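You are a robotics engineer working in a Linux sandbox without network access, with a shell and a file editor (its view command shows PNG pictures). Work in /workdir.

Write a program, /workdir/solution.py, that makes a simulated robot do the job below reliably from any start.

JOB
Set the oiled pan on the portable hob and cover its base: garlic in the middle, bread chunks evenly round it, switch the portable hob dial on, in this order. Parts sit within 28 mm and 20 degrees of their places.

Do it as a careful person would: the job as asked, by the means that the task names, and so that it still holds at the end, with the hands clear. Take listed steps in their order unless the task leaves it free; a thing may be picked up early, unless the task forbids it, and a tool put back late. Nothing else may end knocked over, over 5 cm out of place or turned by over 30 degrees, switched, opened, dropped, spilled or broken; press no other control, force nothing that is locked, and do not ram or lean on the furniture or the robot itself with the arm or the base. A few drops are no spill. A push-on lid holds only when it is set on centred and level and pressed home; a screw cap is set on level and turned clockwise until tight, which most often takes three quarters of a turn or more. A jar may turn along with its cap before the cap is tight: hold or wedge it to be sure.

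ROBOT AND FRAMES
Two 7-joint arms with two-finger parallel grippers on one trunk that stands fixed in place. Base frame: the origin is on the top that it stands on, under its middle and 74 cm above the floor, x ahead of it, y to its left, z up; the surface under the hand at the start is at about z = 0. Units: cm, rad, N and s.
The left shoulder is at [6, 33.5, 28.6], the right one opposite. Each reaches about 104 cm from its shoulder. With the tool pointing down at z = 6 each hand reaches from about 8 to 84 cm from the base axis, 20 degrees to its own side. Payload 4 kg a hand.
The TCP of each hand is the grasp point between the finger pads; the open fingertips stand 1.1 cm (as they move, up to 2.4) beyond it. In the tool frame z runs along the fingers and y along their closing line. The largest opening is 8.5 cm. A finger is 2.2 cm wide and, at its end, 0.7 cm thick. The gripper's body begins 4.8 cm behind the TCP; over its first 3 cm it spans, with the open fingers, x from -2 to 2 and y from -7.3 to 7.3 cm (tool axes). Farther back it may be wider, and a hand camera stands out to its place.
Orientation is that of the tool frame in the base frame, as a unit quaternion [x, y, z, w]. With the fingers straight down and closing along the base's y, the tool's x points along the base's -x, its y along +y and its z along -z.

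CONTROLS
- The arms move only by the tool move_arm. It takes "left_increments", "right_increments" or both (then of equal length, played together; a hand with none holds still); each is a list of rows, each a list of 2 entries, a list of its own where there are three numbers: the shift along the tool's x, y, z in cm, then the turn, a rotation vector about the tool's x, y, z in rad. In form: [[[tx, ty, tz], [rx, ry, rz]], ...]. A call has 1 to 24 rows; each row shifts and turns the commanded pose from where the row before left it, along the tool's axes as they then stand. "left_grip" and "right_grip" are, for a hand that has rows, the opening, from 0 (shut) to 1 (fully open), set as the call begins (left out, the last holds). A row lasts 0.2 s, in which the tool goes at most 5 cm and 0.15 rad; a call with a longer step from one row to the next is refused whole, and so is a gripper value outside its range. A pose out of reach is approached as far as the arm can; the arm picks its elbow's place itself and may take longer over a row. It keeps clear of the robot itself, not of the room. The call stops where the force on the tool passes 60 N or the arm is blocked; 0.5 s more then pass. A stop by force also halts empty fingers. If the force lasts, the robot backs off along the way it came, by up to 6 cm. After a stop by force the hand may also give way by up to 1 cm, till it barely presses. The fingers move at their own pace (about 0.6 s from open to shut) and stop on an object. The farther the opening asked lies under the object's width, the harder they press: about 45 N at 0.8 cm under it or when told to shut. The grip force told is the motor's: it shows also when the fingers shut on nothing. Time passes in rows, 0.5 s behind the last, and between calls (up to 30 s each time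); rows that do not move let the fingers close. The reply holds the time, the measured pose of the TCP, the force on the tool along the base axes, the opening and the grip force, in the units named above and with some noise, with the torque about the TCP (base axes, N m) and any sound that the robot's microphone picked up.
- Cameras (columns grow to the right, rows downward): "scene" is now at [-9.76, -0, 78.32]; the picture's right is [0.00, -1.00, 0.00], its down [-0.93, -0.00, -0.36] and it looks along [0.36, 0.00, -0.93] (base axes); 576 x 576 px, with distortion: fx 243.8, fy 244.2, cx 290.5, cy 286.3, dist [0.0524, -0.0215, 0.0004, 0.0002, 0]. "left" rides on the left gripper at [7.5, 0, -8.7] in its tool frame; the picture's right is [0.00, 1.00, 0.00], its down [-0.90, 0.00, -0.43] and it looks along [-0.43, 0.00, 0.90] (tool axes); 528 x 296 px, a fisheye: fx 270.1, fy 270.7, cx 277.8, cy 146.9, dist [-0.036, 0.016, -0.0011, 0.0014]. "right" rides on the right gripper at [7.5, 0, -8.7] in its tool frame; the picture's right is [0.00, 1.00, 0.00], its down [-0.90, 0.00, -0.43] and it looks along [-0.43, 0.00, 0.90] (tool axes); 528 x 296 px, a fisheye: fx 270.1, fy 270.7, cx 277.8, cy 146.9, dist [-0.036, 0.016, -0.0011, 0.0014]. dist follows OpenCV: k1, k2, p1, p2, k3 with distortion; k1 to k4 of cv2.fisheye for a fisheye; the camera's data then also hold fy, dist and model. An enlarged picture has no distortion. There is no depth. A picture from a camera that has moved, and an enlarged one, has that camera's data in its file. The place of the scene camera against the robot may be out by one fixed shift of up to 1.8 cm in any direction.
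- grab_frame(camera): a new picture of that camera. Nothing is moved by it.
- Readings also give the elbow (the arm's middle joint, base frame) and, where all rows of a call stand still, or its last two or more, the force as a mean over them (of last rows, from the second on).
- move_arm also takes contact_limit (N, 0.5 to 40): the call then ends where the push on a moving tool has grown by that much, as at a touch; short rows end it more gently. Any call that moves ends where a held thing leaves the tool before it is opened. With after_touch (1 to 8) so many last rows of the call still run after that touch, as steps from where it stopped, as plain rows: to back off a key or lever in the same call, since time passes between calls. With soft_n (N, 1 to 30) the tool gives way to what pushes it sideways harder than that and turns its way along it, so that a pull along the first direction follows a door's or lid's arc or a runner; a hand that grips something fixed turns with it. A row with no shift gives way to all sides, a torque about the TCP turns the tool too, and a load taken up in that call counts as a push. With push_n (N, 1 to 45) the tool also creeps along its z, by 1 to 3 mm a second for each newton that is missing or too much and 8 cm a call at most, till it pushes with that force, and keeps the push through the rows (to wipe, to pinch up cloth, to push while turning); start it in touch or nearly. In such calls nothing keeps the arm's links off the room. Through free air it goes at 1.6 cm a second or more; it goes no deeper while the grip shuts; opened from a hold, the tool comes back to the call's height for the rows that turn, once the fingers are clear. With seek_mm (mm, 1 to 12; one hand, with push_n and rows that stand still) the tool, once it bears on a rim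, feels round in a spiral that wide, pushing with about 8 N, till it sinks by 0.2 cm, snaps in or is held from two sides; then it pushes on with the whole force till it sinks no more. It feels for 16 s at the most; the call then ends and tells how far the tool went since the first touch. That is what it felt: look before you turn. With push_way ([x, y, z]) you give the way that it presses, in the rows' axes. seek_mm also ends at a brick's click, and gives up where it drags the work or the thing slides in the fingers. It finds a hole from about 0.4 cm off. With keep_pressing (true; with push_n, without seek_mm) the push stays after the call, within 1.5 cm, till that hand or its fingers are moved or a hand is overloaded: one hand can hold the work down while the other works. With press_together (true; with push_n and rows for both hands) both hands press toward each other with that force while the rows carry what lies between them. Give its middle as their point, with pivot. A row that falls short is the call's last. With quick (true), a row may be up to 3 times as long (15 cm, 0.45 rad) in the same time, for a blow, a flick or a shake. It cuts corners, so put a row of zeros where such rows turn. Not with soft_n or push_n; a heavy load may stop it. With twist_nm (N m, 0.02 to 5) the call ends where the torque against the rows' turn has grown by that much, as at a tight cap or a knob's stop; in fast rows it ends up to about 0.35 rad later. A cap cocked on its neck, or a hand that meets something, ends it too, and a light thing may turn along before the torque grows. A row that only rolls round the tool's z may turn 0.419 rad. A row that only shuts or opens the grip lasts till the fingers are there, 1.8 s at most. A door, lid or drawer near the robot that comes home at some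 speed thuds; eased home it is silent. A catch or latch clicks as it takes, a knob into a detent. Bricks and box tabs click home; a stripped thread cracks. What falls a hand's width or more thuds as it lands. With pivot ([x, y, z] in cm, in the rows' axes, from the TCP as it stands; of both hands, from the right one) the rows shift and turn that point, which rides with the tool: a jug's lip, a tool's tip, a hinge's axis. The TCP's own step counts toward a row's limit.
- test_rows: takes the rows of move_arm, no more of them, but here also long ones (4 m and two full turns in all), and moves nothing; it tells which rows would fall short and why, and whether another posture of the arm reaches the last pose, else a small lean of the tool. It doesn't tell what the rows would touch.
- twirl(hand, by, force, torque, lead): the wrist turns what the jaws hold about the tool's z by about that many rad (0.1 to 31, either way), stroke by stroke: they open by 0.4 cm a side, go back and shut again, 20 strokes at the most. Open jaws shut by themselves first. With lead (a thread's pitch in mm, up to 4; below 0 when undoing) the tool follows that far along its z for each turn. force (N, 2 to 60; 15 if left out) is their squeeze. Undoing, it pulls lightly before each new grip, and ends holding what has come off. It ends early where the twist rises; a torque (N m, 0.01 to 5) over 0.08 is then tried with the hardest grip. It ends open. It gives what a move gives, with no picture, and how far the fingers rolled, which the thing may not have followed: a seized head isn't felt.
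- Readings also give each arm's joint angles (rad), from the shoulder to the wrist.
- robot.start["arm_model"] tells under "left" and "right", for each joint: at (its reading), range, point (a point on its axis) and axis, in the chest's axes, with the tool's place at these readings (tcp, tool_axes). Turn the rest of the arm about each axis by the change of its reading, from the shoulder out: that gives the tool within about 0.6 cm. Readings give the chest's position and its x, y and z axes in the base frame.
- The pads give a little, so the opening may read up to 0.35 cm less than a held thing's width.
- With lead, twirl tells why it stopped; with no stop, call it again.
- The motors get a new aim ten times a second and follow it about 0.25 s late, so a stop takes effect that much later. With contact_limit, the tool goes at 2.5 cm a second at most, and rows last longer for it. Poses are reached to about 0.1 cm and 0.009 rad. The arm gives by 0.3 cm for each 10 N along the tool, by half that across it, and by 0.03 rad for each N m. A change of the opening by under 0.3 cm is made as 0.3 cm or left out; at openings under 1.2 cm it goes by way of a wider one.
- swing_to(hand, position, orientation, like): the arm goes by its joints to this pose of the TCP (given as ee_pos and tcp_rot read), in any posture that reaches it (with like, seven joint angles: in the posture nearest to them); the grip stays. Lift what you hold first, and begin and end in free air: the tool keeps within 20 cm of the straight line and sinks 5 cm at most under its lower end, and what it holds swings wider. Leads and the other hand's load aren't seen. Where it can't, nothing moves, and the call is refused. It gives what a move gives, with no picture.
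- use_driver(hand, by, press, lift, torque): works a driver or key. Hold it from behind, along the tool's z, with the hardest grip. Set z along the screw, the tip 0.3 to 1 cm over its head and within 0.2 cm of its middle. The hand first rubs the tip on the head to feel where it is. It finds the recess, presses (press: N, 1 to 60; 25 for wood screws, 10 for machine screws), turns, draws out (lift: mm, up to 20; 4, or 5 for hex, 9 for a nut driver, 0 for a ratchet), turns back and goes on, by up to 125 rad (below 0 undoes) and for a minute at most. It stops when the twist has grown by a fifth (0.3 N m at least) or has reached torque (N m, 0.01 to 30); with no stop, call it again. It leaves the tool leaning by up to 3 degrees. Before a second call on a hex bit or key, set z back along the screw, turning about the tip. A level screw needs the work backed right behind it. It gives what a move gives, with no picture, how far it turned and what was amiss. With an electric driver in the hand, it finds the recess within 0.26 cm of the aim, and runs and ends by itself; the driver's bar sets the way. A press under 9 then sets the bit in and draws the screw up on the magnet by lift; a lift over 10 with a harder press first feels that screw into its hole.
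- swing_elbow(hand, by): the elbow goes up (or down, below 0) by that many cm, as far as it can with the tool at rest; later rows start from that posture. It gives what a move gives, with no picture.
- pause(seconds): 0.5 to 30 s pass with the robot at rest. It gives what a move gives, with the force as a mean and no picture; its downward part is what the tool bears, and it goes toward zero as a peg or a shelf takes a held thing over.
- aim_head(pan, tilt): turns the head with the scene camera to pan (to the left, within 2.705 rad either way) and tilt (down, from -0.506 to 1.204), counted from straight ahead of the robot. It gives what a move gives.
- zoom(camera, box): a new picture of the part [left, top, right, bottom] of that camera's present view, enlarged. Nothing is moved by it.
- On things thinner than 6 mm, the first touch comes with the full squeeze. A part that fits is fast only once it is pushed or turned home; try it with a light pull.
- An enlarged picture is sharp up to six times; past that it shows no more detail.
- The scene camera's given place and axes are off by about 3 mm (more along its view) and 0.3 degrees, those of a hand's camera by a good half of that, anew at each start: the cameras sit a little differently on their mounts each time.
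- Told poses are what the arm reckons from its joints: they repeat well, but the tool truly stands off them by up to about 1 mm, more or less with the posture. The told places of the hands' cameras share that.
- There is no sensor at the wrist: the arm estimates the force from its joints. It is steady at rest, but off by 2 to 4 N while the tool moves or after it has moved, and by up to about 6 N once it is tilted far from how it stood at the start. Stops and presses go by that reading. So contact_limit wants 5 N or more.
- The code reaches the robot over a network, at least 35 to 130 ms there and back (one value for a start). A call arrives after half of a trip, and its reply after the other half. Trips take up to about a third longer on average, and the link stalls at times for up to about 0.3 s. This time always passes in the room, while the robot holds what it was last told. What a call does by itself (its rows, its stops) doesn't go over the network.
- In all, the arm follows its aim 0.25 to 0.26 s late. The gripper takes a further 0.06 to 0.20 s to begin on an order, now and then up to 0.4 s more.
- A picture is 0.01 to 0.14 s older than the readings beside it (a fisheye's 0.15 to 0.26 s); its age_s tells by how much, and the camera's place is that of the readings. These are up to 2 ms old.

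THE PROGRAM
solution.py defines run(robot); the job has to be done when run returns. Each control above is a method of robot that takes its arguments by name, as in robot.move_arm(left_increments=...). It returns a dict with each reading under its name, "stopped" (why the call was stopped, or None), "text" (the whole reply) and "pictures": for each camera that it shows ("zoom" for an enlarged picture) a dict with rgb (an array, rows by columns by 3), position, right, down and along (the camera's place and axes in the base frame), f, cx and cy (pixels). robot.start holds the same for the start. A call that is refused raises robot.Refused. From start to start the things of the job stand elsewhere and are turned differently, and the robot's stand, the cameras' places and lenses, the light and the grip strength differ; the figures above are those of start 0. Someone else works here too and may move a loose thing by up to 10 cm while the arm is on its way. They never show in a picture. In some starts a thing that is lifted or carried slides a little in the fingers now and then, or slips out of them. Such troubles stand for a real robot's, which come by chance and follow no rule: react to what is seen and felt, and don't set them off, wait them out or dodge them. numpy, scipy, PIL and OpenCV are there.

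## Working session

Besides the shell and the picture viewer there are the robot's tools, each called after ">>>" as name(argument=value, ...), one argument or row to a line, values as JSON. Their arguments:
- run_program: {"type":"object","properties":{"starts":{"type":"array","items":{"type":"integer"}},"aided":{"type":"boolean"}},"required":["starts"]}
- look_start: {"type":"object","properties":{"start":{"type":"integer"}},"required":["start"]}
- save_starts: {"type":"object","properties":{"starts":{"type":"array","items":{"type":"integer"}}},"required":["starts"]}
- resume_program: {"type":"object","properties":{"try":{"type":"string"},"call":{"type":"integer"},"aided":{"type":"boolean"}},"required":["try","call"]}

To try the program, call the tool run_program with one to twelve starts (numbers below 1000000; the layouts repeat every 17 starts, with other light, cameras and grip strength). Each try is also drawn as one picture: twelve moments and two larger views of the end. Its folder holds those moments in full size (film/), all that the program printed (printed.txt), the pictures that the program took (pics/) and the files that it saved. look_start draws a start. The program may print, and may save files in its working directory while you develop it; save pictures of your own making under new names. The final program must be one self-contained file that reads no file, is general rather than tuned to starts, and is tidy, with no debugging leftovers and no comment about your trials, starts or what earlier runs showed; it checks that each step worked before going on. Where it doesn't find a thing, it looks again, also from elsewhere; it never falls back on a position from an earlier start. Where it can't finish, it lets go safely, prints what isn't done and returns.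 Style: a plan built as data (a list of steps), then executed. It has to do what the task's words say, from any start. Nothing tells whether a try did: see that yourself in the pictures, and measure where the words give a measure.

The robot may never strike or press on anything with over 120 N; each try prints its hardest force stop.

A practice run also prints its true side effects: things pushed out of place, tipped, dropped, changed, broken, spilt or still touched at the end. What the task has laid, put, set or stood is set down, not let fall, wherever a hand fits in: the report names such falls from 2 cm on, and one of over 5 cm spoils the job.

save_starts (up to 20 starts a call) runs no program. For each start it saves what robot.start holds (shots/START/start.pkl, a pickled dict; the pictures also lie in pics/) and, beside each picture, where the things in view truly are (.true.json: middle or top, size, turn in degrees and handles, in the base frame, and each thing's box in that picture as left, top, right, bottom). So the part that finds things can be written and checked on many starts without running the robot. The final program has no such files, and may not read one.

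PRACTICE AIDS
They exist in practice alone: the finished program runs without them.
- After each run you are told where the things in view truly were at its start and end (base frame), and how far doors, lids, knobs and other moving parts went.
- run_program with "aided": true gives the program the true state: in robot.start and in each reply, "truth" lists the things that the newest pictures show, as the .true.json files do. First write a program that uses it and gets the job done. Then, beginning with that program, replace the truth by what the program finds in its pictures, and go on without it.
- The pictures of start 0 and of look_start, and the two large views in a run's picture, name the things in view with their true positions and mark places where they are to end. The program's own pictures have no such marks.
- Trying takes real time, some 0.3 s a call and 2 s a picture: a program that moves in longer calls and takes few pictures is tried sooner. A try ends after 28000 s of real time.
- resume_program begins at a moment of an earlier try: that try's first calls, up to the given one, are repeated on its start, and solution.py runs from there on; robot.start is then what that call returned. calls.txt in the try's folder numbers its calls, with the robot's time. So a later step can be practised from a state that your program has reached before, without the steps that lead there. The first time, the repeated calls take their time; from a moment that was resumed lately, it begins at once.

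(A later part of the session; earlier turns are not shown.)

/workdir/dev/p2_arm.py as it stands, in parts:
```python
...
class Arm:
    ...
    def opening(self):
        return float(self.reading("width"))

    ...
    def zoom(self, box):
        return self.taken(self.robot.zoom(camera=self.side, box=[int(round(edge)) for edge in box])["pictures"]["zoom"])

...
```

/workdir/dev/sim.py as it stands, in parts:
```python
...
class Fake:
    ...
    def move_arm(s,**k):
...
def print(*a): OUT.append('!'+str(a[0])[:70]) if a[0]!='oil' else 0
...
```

```bash
cd /workdir; ls runs/018_start15 | grep -v pkl; sed -n 125,142p runs/018_start15/calls.txt | cut -c1-260; cat runs/018_start15/printed.txt | tail -5 | cut -c1-300; grep -h "^\[[0-9]*\] pick" runs/01[5-8]*/log.txt | cut -c1-110
```

```text
calls.txt
film
film.png
log.txt
pics
printed.txt
solution.py
125 277.6 s zoom
126 279.8 s move_arm
127 279.9 s zoom
128 284.1 s move_arm
129 287.7 s move_arm
130 287.8 s zoom
131 289.2 s move_arm
132 291.4 s move_arm
133 292.8 s move_arm
134 294.3 s move_arm
135 295.9 s move_arm
136 296.8 s move_arm
137 298.6 s move_arm
138 304.3 s move_arm
139 306.9 s move_arm
140 306.9 s zoom
141 308.1 s move_arm
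142 310.7 s move_arm
   
lay a bread chunk in place 7: the fingers found no bread chunk
   
   
Done: the pan is on the hob with its base covered, and the hob is on.
[172] pick cost 3.9 w3.11 gap 0.7 slant 0 2.69>2.73/0.1 2.38>2.39/0.0 2.07>2.35/9.5 goal [34.84, 3.6, 6.55] y-
[207] pick cost 1.4 w2.26 gap 0.7 slant 0 1.84>2.21/10.9 goal [34.84, 3.6, 6.55] y-90 t0 call 97 
[248] pick cost 1.6 w3.67 gap 0.7 slant 0 2.56>2.56/0.1 3.25>3.36/2.7 goal [40.39, 3.6, 7.2] y-0 t0 call 120 
[326] pick cost 1.6 w3.67 gap 0.7 slant 0 3.25>3.23/3.2 goal [40.47, 3.52, 7.2] y-0 t0 call 161 
[368] pick cost 1.6 w4.23 gap 0.7 slant 0 3.81>3.84/1.6 3.50>3.59/5.0 goal [34.92, 8.57, 7.2] y90 t0 call 183 
[404] pick cost 1.6 w4.23 gap 0.7 slant 0 3.81>3.89/1.9 goal [29.87, 3.52, 7.2] y180 t0 call 202 
[458] pick cost 1.8 w4.23 gap 0.7 slant 19 3.81>3.89/1.1 3.50>3.59/3.9 goal [34.92, -2.03, 7.2] y-90 t0 call 2
[163] pick cost 2.7 w2.26 gap 0.7 slant 15 1.84>2.21/11.0 goal [39.6, 8.44, 6.55] y-94 t0 call 71 
[205] pick cost 1.6 w3.67 gap 0.7 slant 0 2.56>2.58/0.1 3.25>3.37/1.8 goal [45.14, 8.05, 7.2] y-4 t0 call 90 
[246] pick cost 1.6 w3.67 gap 0.7 slant 0 3.25>3.33/2.6 goal [39.99, 13.98, 7.2] y86 t0 call 109 
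[297] pick cost 1.9 w4.23 gap 0.7 slant 15 3.97>4.01/0.0 3.81>3.88/2.5 goal [34.06, 8.83, 7.2] y176 t0 call 13
[342] pick cost 2.1 w3.67 gap 0.7 slant 15 3.25>3.33/1.3 2.94>3.09/4.9 goal [39.21, 2.9, 7.2] y-94 t0 call 154
[411] pick cost 2.7 w3.96 gap 0.7 slant 15 3.54>3.57/0.4 3.23>3.33/1.7 goal [39.5, -19.5, 3.1] y13 t0 call 180
[459] pick cost 2.3 w3.67 gap 0.7 slant 0 3.25>3.37/2.5 goal [44.35, 12.57, 7.2] y41 t0 call 199 
[509] pick cost 4.8 w3.67 gap 0.7 slant 30 3.25>3.26/1.9 goal [35.66, 13.36, 7.2] y131 t0 call 218 
[569] pick cost 2.8 w3.67 gap 0.7 slant 19 3.25>3.37/1.9 goal [39.5, -19.5, 3.61] y-169 t16 call 247 
[602] pick cost 2.5 w3.67 gap 0.7 slant 0 3.25>3.33/2.6 goal [34.85, 4.31, 7.2] y-139 t0 call 265 
[655] pick cost 2.2 w4.23 gap 0.7 slant 12 3.81>3.84/1.1 3.50>3.6/3.3 goal [39.5, -19.5, 3.1] y-71 t0 call 290
[692] pick cost 2.3 w3.67 gap 0.7 slant 0 3.25>3.37/2.4 goal [43.73, 3.69, 7.2] y-49 t0 call 308 
[170] pick cost 3.9 w3.11 gap 0.7 slant 0 2.77>2.73/0.0 2.46>2.48/1.7 goal [35.0, 3.44, 6.55] y-90 t0 call 75 
[209] pick cost 1.5 w2.26 gap 0.7 slant 0 1.92>2.21/9.7 goal [35.0, 3.44, 6.55] y-90 t0 call 96 
[261] pick cost 1.8 w4.23 gap 0.7 slant 19 3.81>3.84/1.6 3.50>3.63/3.6 goal [40.55, 3.44, 7.2] y-0 t0 call 123
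[312] pick cost 1.6 w3.67 gap 0.7 slant 0 3.25>3.36/1.5 2.94>3.13/6.0 goal [35.0, 8.99, 7.2] y90 t0 call 147 
[357] pick cost 1.6 w3.67 gap 0.7 slant 0 3.25>3.32/2.8 goal [29.45, 3.44, 7.2] y180 t0 call 165 
[412] pick cost 1.6 w3.67 gap 0.7 slant 0 3.25>3.32/2.7 goal [35.0, -2.11, 7.2] y-90 t0 call 187 
[467] pick cost 3.0 w4.37 gap 0.7 slant 30 3.95>4.03/0.7 3.64>3.76/3.9 goal [36.5, -22.5, 3.1] y13 t0 call 208
[504] pick cost 2.8 w3.67 gap 0.7 slant 0 3.25>3.32/1.4 2.94>3.04/5.4 goal [39.63, 7.72, 7.2] y45 t0 call 229 
[564] pick cost 2.8 w4.37 gap 0.7 slant 30 3.95>4.03/1.0 3.64>3.72/2.3 goal [36.5, -22.5, 3.1] y140 t0 call 25
[640] pick cost 3.7 w3.67 gap 0.7 slant 15 3.25>3.32/2.1 goal [30.72, 8.07, 7.2] y135 t0 call 289 
[726] pick cost 5.8 w4.69 gap 0.7 slant 18 4.27>4.28/1.8 goal [36.5, -45.0, 1.95] y144 t16 call 332 
[761] pick cost 2.4 w3.67 gap 0.7 slant 0 3.25>3.36/2.1 goal [30.55, 7.89, 7.2] y135 t0 call 351 
[825] pick cost 5.3 w4.09 gap 0.7 slant 36 3.05>3.0/0.4 2.74>2.73/0.4 2.43>2.48/1.7 goal [36.5, -22.5, 3.86] y
[1018] pick cost 6.6 w5.10 gap 0.7 slant 36 4.68>4.77/0.0 4.37>4.37/0.7 4.06>4.12/2.4 goal [36.5, -22.5, 3.79]
[1062] pick cost 2.3 w3.67 gap 0.7 slant 0 3.25>3.28/0.1 2.94>3.0/3.4 goal [30.55, -1.09, 7.2] y-135 t0 call 5
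[166] pick cost 2.8 w2.26 gap 0.7 slant 15 1.92>2.19/12.3 goal [39.76, -1.72, 6.55] y-90 t0 call 73 
[218] pick cost 1.9 w4.23 gap 0.7 slant 15 2.56>2.57/0.0 3.81>3.84/2.1 goal [45.31, -1.72, 7.2] y-0 t0 call 95
[264] pick cost 1.7 w4.23 gap 0.7 slant 15 3.81>3.76/2.3 goal [39.76, 3.83, 7.2] y90 t0 call 116 
[314] pick cost 3.2 w4.24 gap 0.7 slant 15 3.82>3.88/0.7 3.51>3.49/4.5 goal [34.71, -1.72, 7.2] y180 t0 call 1
[438] pick cost 2.0 w4.23 gap 0.7 slant 15 3.81>3.81/2.0 goal [39.76, -7.27, 7.2] y-90 t0 call 202 
[478] pick cost 2.5 w3.67 gap 0.7 slant 0 3.25>3.37/1.8 goal [44.21, 2.73, 7.2] y45 t0 call 224 
[523] pick cost 2.3 w3.67 gap 0.7 slant 0 3.25>3.37/1.5 2.94>2.99/5.1 goal [35.31, 2.73, 7.2] y135 t0 call 249
[578] pick cost 3.8 w4.95 gap 0.7 slant 15 4.53>4.56/0.5 4.22>4.17/4.8 goal [41.0, -37.5, 3.1] y175 t0 call 27
[780] pick cost 8.4 w4.69 gap 0.7 slant 8 4.27>4.28/1.1 3.96>4.05/2.6 goal [41.0, -37.5, 4.0] y175 t48 call 36
[863] pick cost 2.5 w4.37 gap 0.7 slant 30 3.95>3.96/1.9 goal [41.0, -37.5, 3.1] y175 t0 call 408 
[900] pick cost 2.3 w3.67 gap 0.7 slant 0 3.25>3.37/3.9 goal [35.31, -6.17, 7.2] y-135 t0 call 426 
[949] pick cost 7.0 w3.90 gap 0.7 slant 9 3.48>3.64/2.0 goal [41.0, -37.5, 4.37] y-86 t64 call 451 
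[1010] pick cost 3.3 w3.67 gap 0.7 slant 27 3.25>3.25/8.8 goal [44.21, -6.17, 7.2] y-45 t0 call 477 
[1099] pick cost 6.0 w4.09 gap 0.35 slant 15 3.67>3.67/2.7 goal [41.0, -37.5, 3.1] y-87 t0 call 522 
[1136] pick cost 2.0 w3.67 gap 0.7 slant 0 3.25>3.28/3.4 goal [44.45, -6.41, 7.2] y-45 t0 call 540 
[179] pick cost 1.4 w2.26 gap 0.7 slant 0 1.92>2.2/7.1 goal [38.8, 13.8, 6.55] y-90 t0 call 76 
[224] pick cost 2.1 w3.67 gap 0.7 slant 15 2.56>2.61/0.0 3.25>3.31/1.8 goal [44.35, 13.8, 7.2] y-0 t0 call 97 
[268] pick cost 2.4 w3.67 gap 0.7 slant 15 3.25>3.31/2.3 goal [38.8, 18.85, 7.2] y90 t0 call 117 
[315] pick cost 1.5 w4.23 gap 0.7 slant 0 3.81>3.83/1.1 3.50>3.65/3.5 goal [33.75, 13.8, 7.2] y180 t0 call 139
[434] pick cost 1.6 w4.23 gap 0.7 slant 0 3.81>3.89/1.1 3.50>3.6/3.1 goal [38.8, 8.75, 7.2] y-90 t0 call 205 
[470] pick cost 2.9 w3.67 gap 0.7 slant 0 3.25>3.31/1.7 goal [43.25, 18.25, 7.2] y45 t0 call 223 
[508] pick cost 2.3 w3.67 gap 0.7 slant 0 3.25>3.31/2.4 goal [34.35, 18.25, 7.2] y135 t0 call 242 
[572] pick cost 4.0 w5.00 gap 0.7 slant 15 4.58>4.61/0.0 4.27>4.35/0.9 3.96>4.03/3.1 goal [38.0, -16.5, 3.1] y
[608] pick cost 2.3 w3.67 gap 0.7 slant 0 3.25>3.28/2.7 goal [34.35, 9.35, 7.2] y-135 t0 call 284 
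[168] pick cost 2.7 w2.26 gap 0.7 slant 15 1.92>2.18/11.7 goal [39.72, 8.0, 6.55] y-90 t0 call 76 
[214] pick cost 1.8 w4.23 gap 0.7 slant 15 3.81>3.82/0.6 3.50>3.43/5.8 goal [45.27, 8.0, 7.2] y-0 t0 call 96 
[257] pick cost 2.2 w3.67 gap 0.7 slant 15 3.25>3.2/2.9 goal [39.72, 13.55, 7.2] y90 t0 call 116 
[299] pick cost 1.6 w4.23 gap 0.7 slant 0 3.81>3.82/1.2 3.50>3.55/0.9 3.19>3.16/3.3 goal [34.67, 8.0, 7.2] y18
[348] pick cost 1.6 w4.23 gap 0.7 slant 0 3.81>3.74/2.6 goal [39.72, 2.95, 7.2] y-90 t0 call 159 
[394] pick cost 2.3 w3.67 gap 0.7 slant 0 3.25>3.31/1.5 2.94>3.0/1.0 2.63>2.69/1.3 goal [44.17, 12.45, 7.2] y4
[429] pick cost 2.3 w3.67 gap 0.7 slant 0 3.25>3.2/2.8 goal [35.27, 12.45, 7.2] y135 t0 call 200 
[479] pick cost 3.2 w4.37 gap 0.7 slant 30 3.97>3.98/0.1 3.95>4.02/1.9 goal [39.5, -19.5, 3.1] y-164 t0 call 2
[586] pick cost 2.8 w3.67 gap 0.7 slant 0 3.25>3.28/0.0 2.94>3.0/0.2 2.63>2.57/6.8 goal [35.09, 3.72, 7.2] y-1
[653] pick cost 9.3 w4.84 gap 0.7 slant 7 3.80>3.82/0.0 3.49>3.51/0.7 3.18>3.2/1.7 goal [39.5, -19.5, 3.86] y-
[696] pick cost 2.4 w3.67 gap 0.7 slant 0 3.25>3.31/0.4 2.94>2.89/5.4 goal [44.17, 3.55, 7.2] y-45 t0 call 332
[249] pick cost 9.6 w3.04 gap 0.7 slant 23 2.70>2.83/3.3 goal [39.5, -45.0, 1.16] y11 t32 call 100 
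[182] pick cost 5.6 w2.84 gap 0.7 slant 15 2.50>2.56/0.0 2.19>2.16/0.1 1.88>2.12/9.2 goal [39.5, -45.0, 0.85] 
[224] pick cost 1.4 w2.26 gap 0.7 slant 0 1.92>2.2/7.6 goal [39.28, 13.72, 6.55] y-90 t0 call 102 
[308] pick cost 1.6 w4.23 gap 0.7 slant 0 3.81>3.83/1.6 3.50>3.64/1.8 goal [44.33, 13.72, 7.2] y-0 t0 call 156
[350] pick cost 2.8 w3.96 gap 0.7 slant 15 3.54>3.6/0.1 3.23>3.28/2.7 goal [39.28, 19.27, 7.2] y90 t0 call 176
[394] pick cost 2.1 w3.67 gap 0.7 slant 15 3.25>3.37/2.5 goal [33.73, 13.72, 7.2] y180 t0 call 198 
[433] pick cost 1.6 w4.23 gap 0.7 slant 0 3.97>4.0/0.0 3.81>3.89/1.9 goal [39.28, 8.67, 7.2] y-90 t0 call 218 
[470] pick cost 2.5 w3.67 gap 0.7 slant 0 3.25>3.31/2.4 goal [43.73, 18.17, 7.2] y45 t0 call 237 
[512] pick cost 2.3 w3.67 gap 0.7 slant 0 3.25>3.28/2.3 goal [34.83, 18.17, 7.2] y135 t0 call 256 
[639] pick cost 2.7 w4.43 gap 0.7 slant 15 4.01>4.03/0.6 3.70>3.76/3.5 goal [38.0, -16.5, 3.1] y-164 t0 call 3
[676] pick cost 2.0 w3.67 gap 0.7 slant 0 3.25>3.31/3.5 goal [34.75, 9.27, 7.2] y-135 t0 call 335 
[726] pick cost 13.1 w4.70 gap 0.7 slant 19 3.97>3.96/0.2 4.28>4.36/2.6 goal [38.0, -16.5, 3.54] y-125 t104 ca
[816] pick cost 8.2 w4.32 gap 0.7 slant 52 3.90>3.96/1.7 goal [38.0, -16.5, 4.5] y10 t72 call 401 
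[919] pick cost 8.8 w4.32 gap 0.7 slant 36 3.90>3.96/0.1 3.59>3.67/2.0 goal [38.0, -16.5, 4.3] y35 t88 call 45
[969] pick cost 3.2 w3.96 gap 0.7 slant 42 3.54>3.6/1.5 3.23>3.17/3.1 goal [38.0, -16.5, 3.62] y-66 t16 call 4
[1006] pick cost 2.3 w3.67 gap 0.7 slant 0 3.25>3.31/0.5 2.94>3.01/5.1 goal [43.65, 9.27, 7.2] y-45 t0 call 50
```

```bash
cd /workdir; cp solution.py dev/solution_018.py; cat > solution.py <<'E'
STILL=[[0,0,0],[0,0,0]]
def run(robot):
    def g(o,rows=3):
        r=robot.move_arm(right_increments=[STILL]*rows,right_grip=o/8.5)
        return f"{o:.2f}>{r['right_width']}/{r['right_grasp_force']}"+('!STOP' if r['stopped'] else '')
    print(robot.start['right_width'],robot.start['right_ee_pos'])
    for d in (3.95,3.9,3.85,3.8,3.75,3.7,3.65,3.6,3.55,3.5,3.45,3.4,3.35,3.3):
        a=g(d+0.7); b=g(d+0.32); c=g(d); e=g(d,2)
        print(a,b,c,e)
        if 'STOP' in b+c+e: break
    print(g(5.6))
E
```

```text
(no output)
```

>>> resume_program(
  try="018_start15",
  call=132,
)

```text
start 15: the program ran to its end; ended at 324 s after 25 calls; force stops 0; side effects: none; picture: runs/019_start15/film.png
truly, at the start (base frame, cm): oiled pan middle [34.5, 37.1, 3.3], turned 63.0 degrees; garlic clove middle [28.8, -36.9, 0.9], turned -81.0 degrees; bread chunk middle [18.5, -17.8, 1.5], turned 72.0 degrees; bread chunk middle [18.2, -26.0, 1.5], turned 141.0 degrees; bread chunk middle [35.3, -12.5, 3.1], turned -6.0 degrees; bread chunk middle [25.8, -27.2, 3.1], turned -63.0 degrees; bread chunk middle [34.9, -27.7, 3.1], turned -4.0 degrees; bread chunk middle [47.4, -6.3, 2.0], turned 29.0 degrees; bread chunk middle [42.8, -19.9, 3.1], turned 91.0 degrees; bread chunk middle [42.5, -31.5, 3.1], turned -178.0 degrees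; portable hob dial middle [23.8, 1.9, 6.3], turned to 0.0 degrees (shut 0.0, open 90.0); leaflet middle [61.1, -22.7, 13.3], turned -91.0 degrees; bread board middle [35.0, -20.1, 0.8], turned -90.0 degrees
truly, at the end (base frame, cm): oiled pan middle [36.4, 13.6, 8.5], turned -150.0 degrees; garlic clove middle [39.8, 8.1, 6.6], turned -90.0 degrees; bread chunk middle [39.9, 13.6, 7.2], turned 91.0 degrees; bread chunk middle [18.2, -26.0, 1.5], turned 141.0 degrees; bread chunk middle [35.2, -12.7, 3.1], turned -11.0 degrees; bread chunk middle [45.2, 8.0, 7.2], turned -5.0 degrees; bread chunk middle [34.9, -27.7, 3.1], turned -4.0 degrees; bread chunk middle [47.4, -6.3, 2.0], turned 29.0 degrees; bread chunk middle [42.8, -19.9, 3.1], turned 91.0 degrees; bread chunk middle [42.5, -31.5, 3.1], turned -178.0 degrees; portable hob dial middle [23.8, 1.9, 6.3], turned to 0.0 degrees (shut 0.0, open 90.0); bread board middle [35.0, -20.1, 0.8], turned -90.0 degrees; leaflet middle [61.1, -22.7, 13.3], turned -91.0 degrees
truly, parts that move: portable hob dial turns from 0 (shut) to 90 (open) degrees: 0 at the start, 0 to 0 on the way, 0 at the end
5.69 [35.03, -12.62, 4.26]
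4.65>4.68/0.1 4.27>4.29/0.1 3.95>3.78/1.7 3.95>3.78/1.4
4.60>4.6/0.1 4.22>4.21/0.0 3.90>3.94/0.2 3.90>3.94/1.3
4.55>4.52/0.1 4.17>4.25/0.1 3.85>3.86/1.1 3.85>3.86/1.1
4.50>4.56/0.1 4.12>4.17/0.1 3.80>3.74/1.8 3.80>3.74/1.7
4.45>4.45/0.0 4.07>4.1/0.5 3.75>3.63/2.1 3.75>3.63/2.5
4.40>4.45/0.0 4.02>4.06/0.0 3.70>3.82/0.0!STOP 3.70>3.08/0.5
5.60>5.66/0.2
```

```bash
cd /workdir; cat > solution.py <<'E'
import cv2
STILL=[[0,0,0],[0,0,0]]
def run(robot):
    def f(r): return f"{r['right_width']}/{r['right_grasp_force']}"+('!STOP' if r['stopped'] else '')
    def g(o,rows=3,more=0):
        r=robot.move_arm(right_increments=[STILL]*rows,right_grip=o/8.5)
        s=f"{o:.2f}>"+f(r)
        for i in range(more): s+=' '+f(robot.pause(seconds=0.5))
        return s
    n=[0]
    def pic():
        n[0]+=1
        p=robot.zoom(camera='right',box=[190,130,370,296])['pictures']['zoom']; cv2.imwrite(f'z{n[0]}.png',p['rgb'][...,::-1])
    for d in (3.95,3.9,3.85,3.8,3.75,3.7,3.65,3.6,3.55,3.5,3.45,3.4,3.35,3.3):
        a=g(d+0.7); b=g(d+0.32); c=g(d,3,3)
        print(a,b,c)
        if d==3.95: pic()
        if 'STOP' in b+c: break
    pic()
    print(g(d,2,3)); pic()
    print(g(5.6)); pic()
E
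```

```text
(no output)
```

>>> resume_program(
  try="018_start15",
  call=132,
)

```text
start 15: the program ran to its end; ended at 341 s after 45 calls; force stops 0; side effects: none; picture: runs/020_start15/film.png
truly, at the start (base frame, cm): oiled pan middle [34.5, 37.1, 3.3], turned 63.0 degrees; garlic clove middle [28.8, -36.9, 0.9], turned -81.0 degrees; bread chunk middle [18.5, -17.8, 1.5], turned 72.0 degrees; bread chunk middle [18.2, -26.0, 1.5], turned 141.0 degrees; bread chunk middle [35.3, -12.5, 3.1], turned -6.0 degrees; bread chunk middle [25.8, -27.2, 3.1], turned -63.0 degrees; bread chunk middle [34.9, -27.7, 3.1], turned -4.0 degrees; bread chunk middle [47.4, -6.3, 2.0], turned 29.0 degrees; bread chunk middle [42.8, -19.9, 3.1], turned 91.0 degrees; bread chunk middle [42.5, -31.5, 3.1], turned -178.0 degrees; portable hob dial middle [23.8, 1.9, 6.3], turned to 0.0 degrees (shut 0.0, open 90.0); leaflet middle [61.1, -22.7, 13.3], turned -91.0 degrees; bread board middle [35.0, -20.1, 0.8], turned -90.0 degrees
truly, at the end (base frame, cm): oiled pan middle [36.4, 13.6, 8.5], turned -150.0 degrees; garlic clove middle [39.8, 8.1, 6.6], turned -90.0 degrees; bread chunk middle [39.9, 13.6, 7.2], turned 91.0 degrees; bread chunk middle [18.2, -26.0, 1.5], turned 141.0 degrees; bread chunk middle [35.2, -12.6, 3.1], turned -10.0 degrees; bread chunk middle [45.2, 8.0, 7.2], turned -5.0 degrees; bread chunk middle [34.9, -27.7, 3.1], turned -4.0 degrees; bread chunk middle [47.4, -6.3, 2.0], turned 29.0 degrees; bread chunk middle [42.8, -19.9, 3.1], turned 91.0 degrees; bread chunk middle [42.5, -31.5, 3.1], turned -178.0 degrees; portable hob dial middle [23.8, 1.9, 6.3], turned to 0.0 degrees (shut 0.0, open 90.0);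 bread board middle [35.0, -20.1, 0.8], turned -90.0 degrees; leaflet middle [61.1, -22.7, 13.3], turned -91.0 degrees
truly, parts that move: portable hob dial turns from 0 (shut) to 90 (open) degrees: 0 at the start, 0 to 0 on the way, 0 at the end
4.65>4.68/0.1 4.27>4.29/0.1 3.95>3.78/1.7 3.78/1.4 3.78/1.2 3.82/1.7
4.60>4.6/0.0 4.22>4.21/0.1 3.90>3.94/1.2 3.94/0.7 3.94/1.0 3.94/0.9
4.55>4.52/0.0 4.17>4.21/0.1 3.85>3.82/0.8 3.86/1.1 3.86/1.4 3.86/1.1
4.50>4.56/0.1 4.12>4.17/0.0 3.80>3.74/2.0 3.74/1.9 3.74/1.7 3.74/1.5
4.45>4.45/0.1 4.07>4.06/0.0 3.75>3.63/2.7 3.63/2.2 3.63/2.6 3.63/3.6
4.40>4.41/0.1 4.02>4.06/0.3 3.70>3.78/1.1!STOP 3.74/1.1 3.74/0.5 3.74/0.6
3.70>3.74/1.1 3.74/1.1 3.74/0.9 3.74/0.7
5.60>5.69/0.0
```

```bash
cd /workdir; rm -f dev/v.png; python dev/mont.py 4 380 runs/020_start15/z1.png runs/020_start15/z2.png runs/020_start15/z3.png runs/020_start15/z4.png; cat dev/mont.py; ls -la dev/v.png
```

```text
import sys,glob,cv2,numpy as np
def mont(files,cols,size,out='dev/v.png',label=True):
    ims=[]
    for f in files:
        im=cv2.imread(f) if isinstance(f,str) else f
        h,w=im.shape[:2]; im=cv2.resize(im,(size,int(size*h/w)),interpolation=cv2.INTER_AREA if w>size else cv2.INTER_CUBIC)
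        if label and isinstance(f,str): cv2.putText(im,f.split('/')[-1][:-4],(3,14),0,0.45,(255,0,255),1)
        ims.append(im)
    H=max(i.shape[0] for i in ims)
    ims=[np.pad(i,((0,H-i.shape[0]),(0,0),(0,0))) for i in ims]
    while len(ims)%cols: ims.append(ims[0]*0)
    cv2.imwrite(out,np.vstack([np.hstack(ims[i:i+cols]) for i in range(0,len(ims),cols)]))
if __name__=='__main__':
    mont(sys.argv[3:],int(sys.argv[1]),int(sys.argv[2]))
-rw-r--r-- 1 agent agent 708221 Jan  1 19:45 dev/v.png
```

View /workdir/dev/v.png

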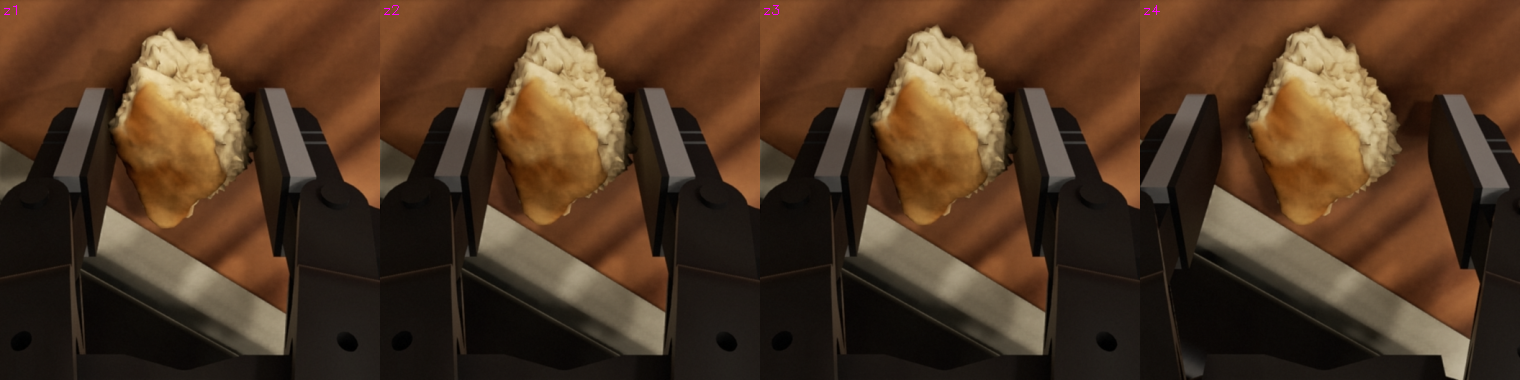

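```bash
cd /workdir; cat > dev/gx.py <<'E'
import cv2
STILL=[[0,0,0],[0,0,0]]
def f(r): return f"{r['right_width']}/{r['right_grasp_force']}"+('!STOP' if r['stopped'] else '')
def g(o,rows=3,more=0):
    r=R.move_arm(right_increments=[STILL]*rows,right_grip=o/8.5)
    s=f"{o:.2f}>"+f(r)
    for i in range(more): s+=' '+f(R.pause(seconds=0.5))
    return s
n=[0]
def pic():
    n[0]+=1
    p=R.zoom(camera='right',box=[190,130,370,296])['pictures']['zoom']; cv2.imwrite(f'z{n[0]}.png',p['rgb'][...,::-1])
def run(robot):
    global R; R=robot; main()
E
cat dev/gx.py > solution.py; cat >> solution.py <<'E'
def main():
    print(g(3.81,3,2)); pic()
    print(g(3.50,3,2)); pic()
    print(g(5.6)); pic()
    for d in (4.2,3.9,3.6,3.3): print(g(d,3,1))
    pic()
    print(g(5.6)); pic()
E
```

```text
(no output)
```

>>> resume_program(
  try="018_start15",
  call=132,
)

```text
start 15: the program ran to its end; ended at 312 s after 21 calls; force stops 0; side effects: chunk broken; picture: runs/021_start15/film.png
truly, at the start (base frame, cm): oiled pan middle [34.5, 37.1, 3.3], turned 63.0 degrees; garlic clove middle [28.8, -36.9, 0.9], turned -81.0 degrees; bread chunk middle [18.5, -17.8, 1.5], turned 72.0 degrees; bread chunk middle [18.2, -26.0, 1.5], turned 141.0 degrees; bread chunk middle [35.3, -12.5, 3.1], turned -6.0 degrees; bread chunk middle [25.8, -27.2, 3.1], turned -63.0 degrees; bread chunk middle [34.9, -27.7, 3.1], turned -4.0 degrees; bread chunk middle [47.4, -6.3, 2.0], turned 29.0 degrees; bread chunk middle [42.8, -19.9, 3.1], turned 91.0 degrees; bread chunk middle [42.5, -31.5, 3.1], turned -178.0 degrees; portable hob dial middle [23.8, 1.9, 6.3], turned to 0.0 degrees (shut 0.0, open 90.0); leaflet middle [61.1, -22.7, 13.3], turned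 -91.0 degrees; bread board middle [35.0, -20.1, 0.8], turned -90.0 degrees
truly, at the end (base frame, cm): oiled pan middle [36.4, 13.6, 8.5], turned -150.0 degrees; garlic clove middle [39.8, 8.1, 6.6], turned -90.0 degrees; bread chunk middle [39.9, 13.6, 7.2], turned 91.0 degrees; bread chunk middle [18.2, -26.0, 1.5], turned 141.0 degrees; bread chunk middle [35.2, -12.6, 3.1], turned -9.0 degrees; bread chunk middle [45.2, 8.0, 7.2], turned -5.0 degrees; bread chunk middle [34.9, -27.7, 3.1], turned -4.0 degrees; bread chunk middle [47.4, -6.3, 2.0], turned 29.0 degrees; bread chunk middle [42.8, -19.9, 3.1], turned 91.0 degrees; bread chunk middle [42.5, -31.5, 3.1], turned -178.0 degrees; portable hob dial middle [23.8, 1.9, 6.3], turned to 0.0 degrees (shut 0.0, open 90.0); bread board middle [35.0, -20.1, 0.8], turned -90.0 degrees; leaflet middle [61.1, -22.7, 13.3], turned -91.0 degrees
truly, parts that move: portable hob dial turns from 0 (shut) to 90 (open) degrees: 0 at the start, 0 to 0 on the way, 0 at the end
3.81>3.82/1.2 3.82/1.2 3.82/1.7
3.50>3.51/0.9!STOP 3.51/1.1 3.51/1.3
5.60>5.62/0.0
4.20>4.21/0.1 4.21/0.1
3.90>3.94/0.1 3.94/0.0
3.60>3.47/2.0 3.47/1.7
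3.30>3.39/0.7!STOP 3.35/1.0
5.60>5.69/0.1
```

```bash
cd /workdir; rm -f dev/v.png; python dev/mont.py 5 300 runs/021_start15/z?.png; ls -la dev/v.png
```

```text
-rw-r--r-- 1 agent agent 592554 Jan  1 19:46 dev/v.png
```

View /workdir/dev/v.png

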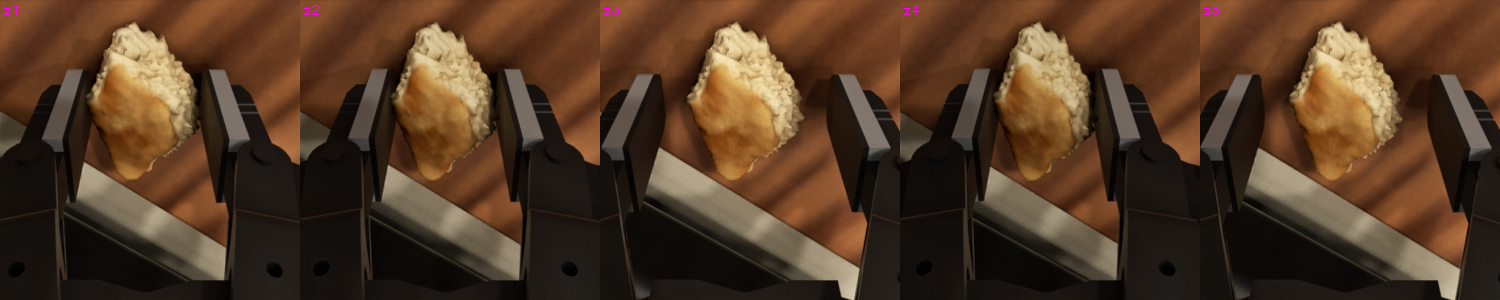

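```bash
cd /workdir
grep -v "glance True\|measure_pan\|look_at_dial" runs/018_start0/log.txt | cut -c1-175 | sed 's/stopped in //; s/; the commanded pose is now the measured one//' | sed -n 8,200p
```

```text
[170] pick cost 3.9 w3.11 gap 0.7 slant 0 2.77>2.73/0.0 2.46>2.48/1.7 goal [35.0, 3.44, 6.55] y-90 t0 call 75 
[174] in hand F2.2 p24 [34.97, 3.45, 11.53] y-90 t0 TRUE [34.6, 3.6, 11.7] y-65.0 t1
[181] glance False [35.0, 3.44, 6.55] y-90 t0 q1.30 p25 TRUE [34.7, 3.6, 6.6] y-62.0 t0 
[186] examine [34.99, 3.54, 6.55] y-62 t0 q1.30 TRUE [34.7, 3.6, 6.6] y-62.0 t0 
[209] pick cost 1.5 w2.26 gap 0.7 slant 0 1.92>2.21/9.7 goal [35.0, 3.44, 6.55] y-90 t0 call 96 
[212] in hand F9.2 p29 [34.95, 3.49, 11.55] y-90 t0 TRUE [34.8, 3.4, 11.6] y-89.0 t0
[245] examine [29.84, -38.7, 2.35] y-74 t31 q0.88 TRUE [29.6, -38.6, 2.4] y-73.0 t32 
[261] pick cost 1.8 w4.23 gap 0.7 slant 19 3.81>3.84/1.6 3.50>3.63/3.6 goal [40.55, 3.44, 7.2] y-0 t0 call 123 
[268] in hand F2.4 p36 [40.38, 3.41, 12.32] y0 t0 TRUE [40.3, 3.2, 12.3] y-6.0 t1
[289] examine [37.93, -24.94, 3.03] y89 t0 q0.93 TRUE [37.8, -24.9, 3.1] y91.0 t0 
[312] pick cost 1.6 w3.67 gap 0.7 slant 0 3.25>3.36/1.5 2.94>3.13/6.0 goal [35.0, 8.99, 7.2] y90 t0 call 147 
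[317] in hand F6.0 p41 [34.85, 9.03, 12.28] y90 t0 TRUE [34.8, 9.0, 12.3] y91.0 t1
[343] examine [40.03, -41.72, 1.39] y61 t0 q0.93 TRUE [39.9, -41.7, 1.5] y63.0 t0 
[357] pick cost 1.6 w3.67 gap 0.7 slant 0 3.25>3.32/2.8 goal [29.45, 3.44, 7.2] y180 t0 call 165 
[366] in hand F2.1 p46 [29.62, 3.48, 12.22] y180 t0 TRUE [29.6, 3.6, 12.3] y-180.0 t1
[389] examine [40.78, -34.98, 3.09] y-159 t0 q0.94 TRUE [40.6, -34.9, 3.1] y-162.0 t0 
[412] pick cost 1.6 w3.67 gap 0.7 slant 0 3.25>3.32/2.7 goal [35.0, -2.11, 7.2] y-90 t0 call 187 
[416] in hand F2.8 p51 [35.11, -2.08, 12.08] y-90 t0 TRUE [34.8, -2.1, 12.1] y-91.0 t0
[445] examine [15.74, -27.04, 1.48] y80 t0 q0.94 TRUE [15.7, -27.1, 1.5] y80.0 t0 
[467] pick cost 3.0 w4.37 gap 0.7 slant 30 3.95>4.03/0.7 3.64>3.76/3.9 goal [36.5, -22.5, 3.1] y13 t0 call 208 
[470] in hand F4.2 p56 [36.5, -22.53, 8.1] y13 t0 TRUE [36.4, -22.4, 8.1] y12.0 t1
[484] examine [36.6, -22.35, 3.19] y14 t0 q0.94 TRUE [36.4, -22.4, 3.1] y12.0 t0 
[498] STOP move_arm row 3 (right hand): the held thing left the tool
[504] pick cost 2.8 w3.67 gap 0.7 slant 0 3.25>3.32/1.4 2.94>3.04/5.4 goal [39.63, 7.72, 7.2] y45 t0 call 229 
[509] in hand F4.8 p60 [39.65, 7.62, 12.1] y45 t0 TRUE [39.5, 7.5, 11.9] y45.0 t0
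[513] STOP move_arm row 10 (right hand): the force on the tool changed by as much as was asked; the commanded pose now lies on the row's line, as far along as the t
[541] examine [13.57, -18.66, 1.4] y-24 t0 q0.89 TRUE [13.4, -18.8, 1.5] y-22.0 t0 
[564] pick cost 2.8 w4.37 gap 0.7 slant 30 3.95>4.03/1.0 3.64>3.72/2.3 goal [36.5, -22.5, 3.1] y140 t0 call 250 
[569] STOP move_arm row 23 (right hand): the held thing left the tool
[569] !! lay a bread chunk in place 6: the right arm ended 10.1 cm and 0.67 rad short (row 23 (right hand): the held thing left the tool; the commanded pose is now 
[600] survey (7s) shift [0.04 0.16 0.01] hob [34.2, 3.6, 5.2] y0 t0 board [30.35, -25.0, 1.6] y0 t0 leaflet [48.0, -25.75, 0.0] y0 t27 call 278
[600] !!     g[35.0, 3.4, 6.6]y-90 | b[40.7, 3.2, 7.2]y-3 | b[39.7, 7.6, 7.2]y41 | b[10.4, -27.2, 1.3]y79 t170 | b[35.3, 9.0, 7.2]y91 | b[29.8, 3.6, 7.2]y-180 | b[27.5, -11.8,
[624] examine [22.8, -34.8, 3.04] y-20 t0 q0.93 TRUE [22.6, -34.9, 3.1] y-23.0 t0 
[640] pick cost 3.7 w3.67 gap 0.7 slant 15 3.25>3.32/2.1 goal [30.72, 8.07, 7.2] y135 t0 call 289 
[644] STOP move_arm row 18 (right hand): the held thing left the tool
[644] !! lay a bread chunk in place 6: the right arm ended 21.1 cm and 0.91 rad short (row 18 (right hand): the held thing left the tool; the commanded pose is now 
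[674] survey (6s) shift [0.04 0.16 0.01] hob [34.2, 3.6, 5.2] y0 t0 board [30.35, -25.0, 1.6] y0 t0 leaflet [48.0, -25.75, 0.0] y0 t27 call 317
[674] !!     g[35.0, 3.4, 6.6]y-90 | b[10.4, -27.2, 1.3]y79 t170 | b[40.7, 3.2, 7.2]y-3 | b[35.3, 9.0, 7.2]y91 | b[39.7, 7.6, 7.2]y41 | b[35.1, -2.1, 7.2]y-89 | b[29.8, 3.6, 7
[700] examine [27.54, -11.79, 2.29] y-178 t42 q0.88 TRUE [27.3, -11.7, 2.3] y-178.0 t43 
[726] pick cost 5.8 w4.69 gap 0.7 slant 18 4.27>4.28/1.8 goal [36.5, -45.0, 1.95] y144 t16 call 332 
[730] in hand F1.3 p101 [36.53, -45.04, 6.95] y144 t16 TRUE [36.6, -44.8, 7.0] y140.0 t19
[744] examine [36.46, -45.5, 1.48] y142 t0 q0.93 TRUE [36.3, -45.3, 1.5] y137.0 t0 
[761] pick cost 2.4 w3.67 gap 0.7 slant 0 3.25>3.36/2.1 goal [30.55, 7.89, 7.2] y135 t0 call 351 
[768] in hand F1.9 p105 [30.51, 7.91, 11.99] y135 t0 TRUE [30.3, 8.0, 11.9] y132.0 t1
[795] examine [31.55, -19.5, 3.23] y93 t81 q0.80 TRUE [31.3, -19.4, 3.4] y90.0 t83 
[816] STOP move_arm row 3 (right hand): the held thing left the tool
[825] pick cost 5.3 w4.09 gap 0.7 slant 36 3.05>3.0/0.4 2.74>2.73/0.4 2.43>2.48/1.7 goal [36.5, -22.5, 3.86] y149 t24 call 383 
[830] in hand F1.9 p112 [36.5, -22.42, 8.9] y149 t24 TRUE [36.7, -22.0, 8.6] y147.0 t61
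[834] STOP move_arm row 9 (right hand): the force on the tool changed by as much as was asked; the commanded pose now lies on the row's line, as far along as the to
[851] !! lay a bread chunk in place 7: a bread chunk is not where it was seen
[879] survey (7s) shift [0.04 0.16 0.01] hob [34.2, 3.6, 5.2] y0 t0 board [30.35, -24.85, 1.6] y0 t0 leaflet [48.0, -25.75, 0.0] y0 t27 call 422
[879] !!     g[35.0, 3.4, 6.6]y-90 | b[10.4, -27.2, 1.3]y79 t170 | b[35.3, 9.0, 7.2]y91 | b[40.7, 3.2, 7.2]y-3 | b[39.7, 7.6, 7.2]y41 | b[29.8, 3.6, 7.2]y-180 | b[30.7, 7.9, 7
[904] examine [38.02, -18.25, 3.15] y66 t95 q0.86 TRUE [37.8, -18.2, 3.1] y66.0 t101 
[929] STOP move_arm row 2 (right hand): the held thing left the tool
[929] !! lay a bread chunk in place 7: the right arm ended 4.4 cm and 0.00 rad short (row 2 (right hand): the held thing left the tool; the commanded pose is now th
[930] in hand F1.2 p136 [38.08, -18.26, 8.18] y67 t95 TRUE [37.9, -18.0, 7.6] y64.0 t102
[971] survey (2s) shift [0.04 0.16 0.01] hob [34.2, 3.6, 5.2] y0 t0 board [30.35, -24.85, 1.6] y0 t0 leaflet [48.0, -25.75, 0.0] y0 t27 call 472
[971] !!     g[35.0, 3.4, 6.6]y-90 | b[10.4, -27.2, 1.3]y79 t170 | b[40.7, 3.2, 7.2]y-3 | b[35.3, 9.0, 7.2]y91 | b[29.8, 3.6, 7.2]y-180 | b[39.7, 7.6, 7.2]y41 | b[30.7, 7.9, 7
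[991] examine [37.83, -18.3, 3.15] y65 t95 q0.84 TRUE [37.6, -18.3, 3.1] y62.0 t101 
[1014] STOP move_arm row 2 (right hand): the held thing left the tool
[1018] pick cost 6.6 w5.10 gap 0.7 slant 36 4.68>4.77/0.0 4.37>4.37/0.7 4.06>4.12/2.4 goal [36.5, -22.5, 3.79] y-168 t24 call 491 
[1027] in hand F2.0 p156 [36.51, -22.5, 8.78] y-168 t24 TRUE [36.4, -22.5, 8.7] y-179.0 t30
[1043] examine [37.22, -24.22, 3.09] y178 t0 q0.93 TRUE [36.9, -24.1, 3.1] y180.0 t0 
[1059] STOP move_arm row 3 (right hand): the held thing left the tool
[1062] pick cost 2.3 w3.67 gap 0.7 slant 0 3.25>3.28/0.1 2.94>3.0/3.4 goal [30.55, -1.09, 7.2] y-135 t0 call 511 
[1066] in hand F3.9 p160 [30.52, -1.1, 12.12] y-135 t0 TRUE [30.1, -1.1, 12.1] y-131.0 t0
[1086] examine [10.23, -27.25, 1.03] y81 t162 q0.94 TRUE [10.1, -27.2, 1.2] y82.0 t165 
[1086] !! lay a bread chunk in place 8: the fingers cannot get at a bread chunk
[1122] survey (2s) shift [0.04 0.16 0.01] hob [34.2, 3.6, 5.2] y0 t0 board [30.35, -24.85, 1.6] y0 t0 leaflet [48.0, -25.75, 0.0] y0 t27 call 553
[1122] !!     g[35.0, 3.4, 6.6]y-90 | b[10.3, -27.3, 1.0]y91 t162 | b[29.8, 3.6, 7.2]y-180 | b[35.3, 9.0, 7.2]y91 | b[40.7, 3.2, 7.2]y-3 | b[39.7, 7.6, 7.2]y41 | b[30.7, 7.9, 
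[1135] examine [10.22, -27.29, 0.98] y82 t163 q0.94 TRUE [10.1, -27.2, 1.2] y82.0 t165 
[1135] !! lay a bread chunk in place 8: the fingers cannot get at a bread chunk
[1173] survey (2s) shift [0.04 0.16 0.01] hob [34.2, 3.6, 5.2] y0 t0 board [30.35, -24.85, 1.6] y0 t0 leaflet [48.0, -25.75, 0.0] y0 t27 call 588
[1173] !!     g[35.0, 3.4, 6.6]y-90 | b[10.2, -27.3, 1.0]y82 t163 | b[35.3, 9.0, 7.2]y91 | b[40.7, 3.2, 7.2]y-3 | b[29.8, 3.6, 7.2]y-180 | b[39.7, 7.6, 7.2]y41 | b[30.7, 7.9, 
[1188] examine [10.24, -27.28, 1.01] y82 t163 q0.93 TRUE [10.1, -27.2, 1.2] y82.0 t165 
[1188] !! lay a bread chunk in place 8: the fingers cannot get at a bread chunk
[1226] survey (2s) shift [0.04 0.16 0.01] hob [34.2, 3.6, 5.2] y0 t0 board [30.35, -24.85, 1.6] y0 t0 leaflet [48.0, -25.75, 0.0] y0 t27 call 624
[1226] !!     g[35.0, 3.4, 6.6]y-90 | b[10.2, -27.3, 1.0]y82 t163 | b[40.7, 3.2, 7.2]y-3 | b[35.3, 9.0, 7.2]y91 | b[39.7, 7.6, 7.2]y41 | b[29.8, 3.6, 7.2]y-180 | b[30.7, 7.9, 
[1240] examine [10.25, -27.27, 1.0] y82 t164 q0.92 TRUE [10.1, -27.2, 1.2] y82.0 t165 
[1240] !! lay a bread chunk in place 8: the fingers cannot get at a bread chunk
[1279] survey (2s) shift [0.04 0.16 0.01] hob [34.2, 3.6, 5.2] y0 t0 board [30.35, -24.85, 1.6] y0 t0 leaflet [48.0, -25.75, 0.0] y0 t27 call 660
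[1279] !!     g[35.0, 3.4, 6.6]y-90 | b[10.2, -27.3, 1.0]y82 t164 | b[40.7, 3.2, 7.2]y-3 | b[35.3, 9.0, 7.2]y91 | b[29.8, 3.6, 7.2]y-180 | b[39.7, 7.6, 7.2]y41 | b[30.7, 7.9, 
[1294] examine [10.27, -27.27, 1.04] y79 t161 q0.93 TRUE [10.1, -27.2, 1.2] y82.0 t165 
[1294] !! lay a bread chunk in place 8: the fingers cannot get at a bread chunk
[1331] survey (2s) shift [0.04 0.16 0.01] hob [34.2, 3.6, 5.2] y0 t0 board [30.35, -24.85, 1.6] y0 t0 leaflet [48.0, -25.75, 0.0] y0 t27 call 696
[1331] !!     g[35.0, 3.4, 6.6]y-90 | b[10.3, -27.3, 1.0]y79 t161 | b[40.7, 3.2, 7.2]y-3 | b[35.3, 9.0, 7.2]y91 | b[29.8, 3.6, 7.2]y-180 | b[30.7, 7.9, 7.2]y128 | b[39.7, 7.6,
[1344] examine [10.2, -27.27, 0.97] y82 t163 q0.93 TRUE [10.1, -27.2, 1.2] y82.0 t165 
[1344] !! lay a bread chunk in place 8: the fingers cannot get at a bread chunk
[1361] !! Not done: lay a bread chunk in place 8; check the pan's base; switch the hob on; draw the hands back
[1361] END real 1434 cpu 293 pics 255 calls 710
```

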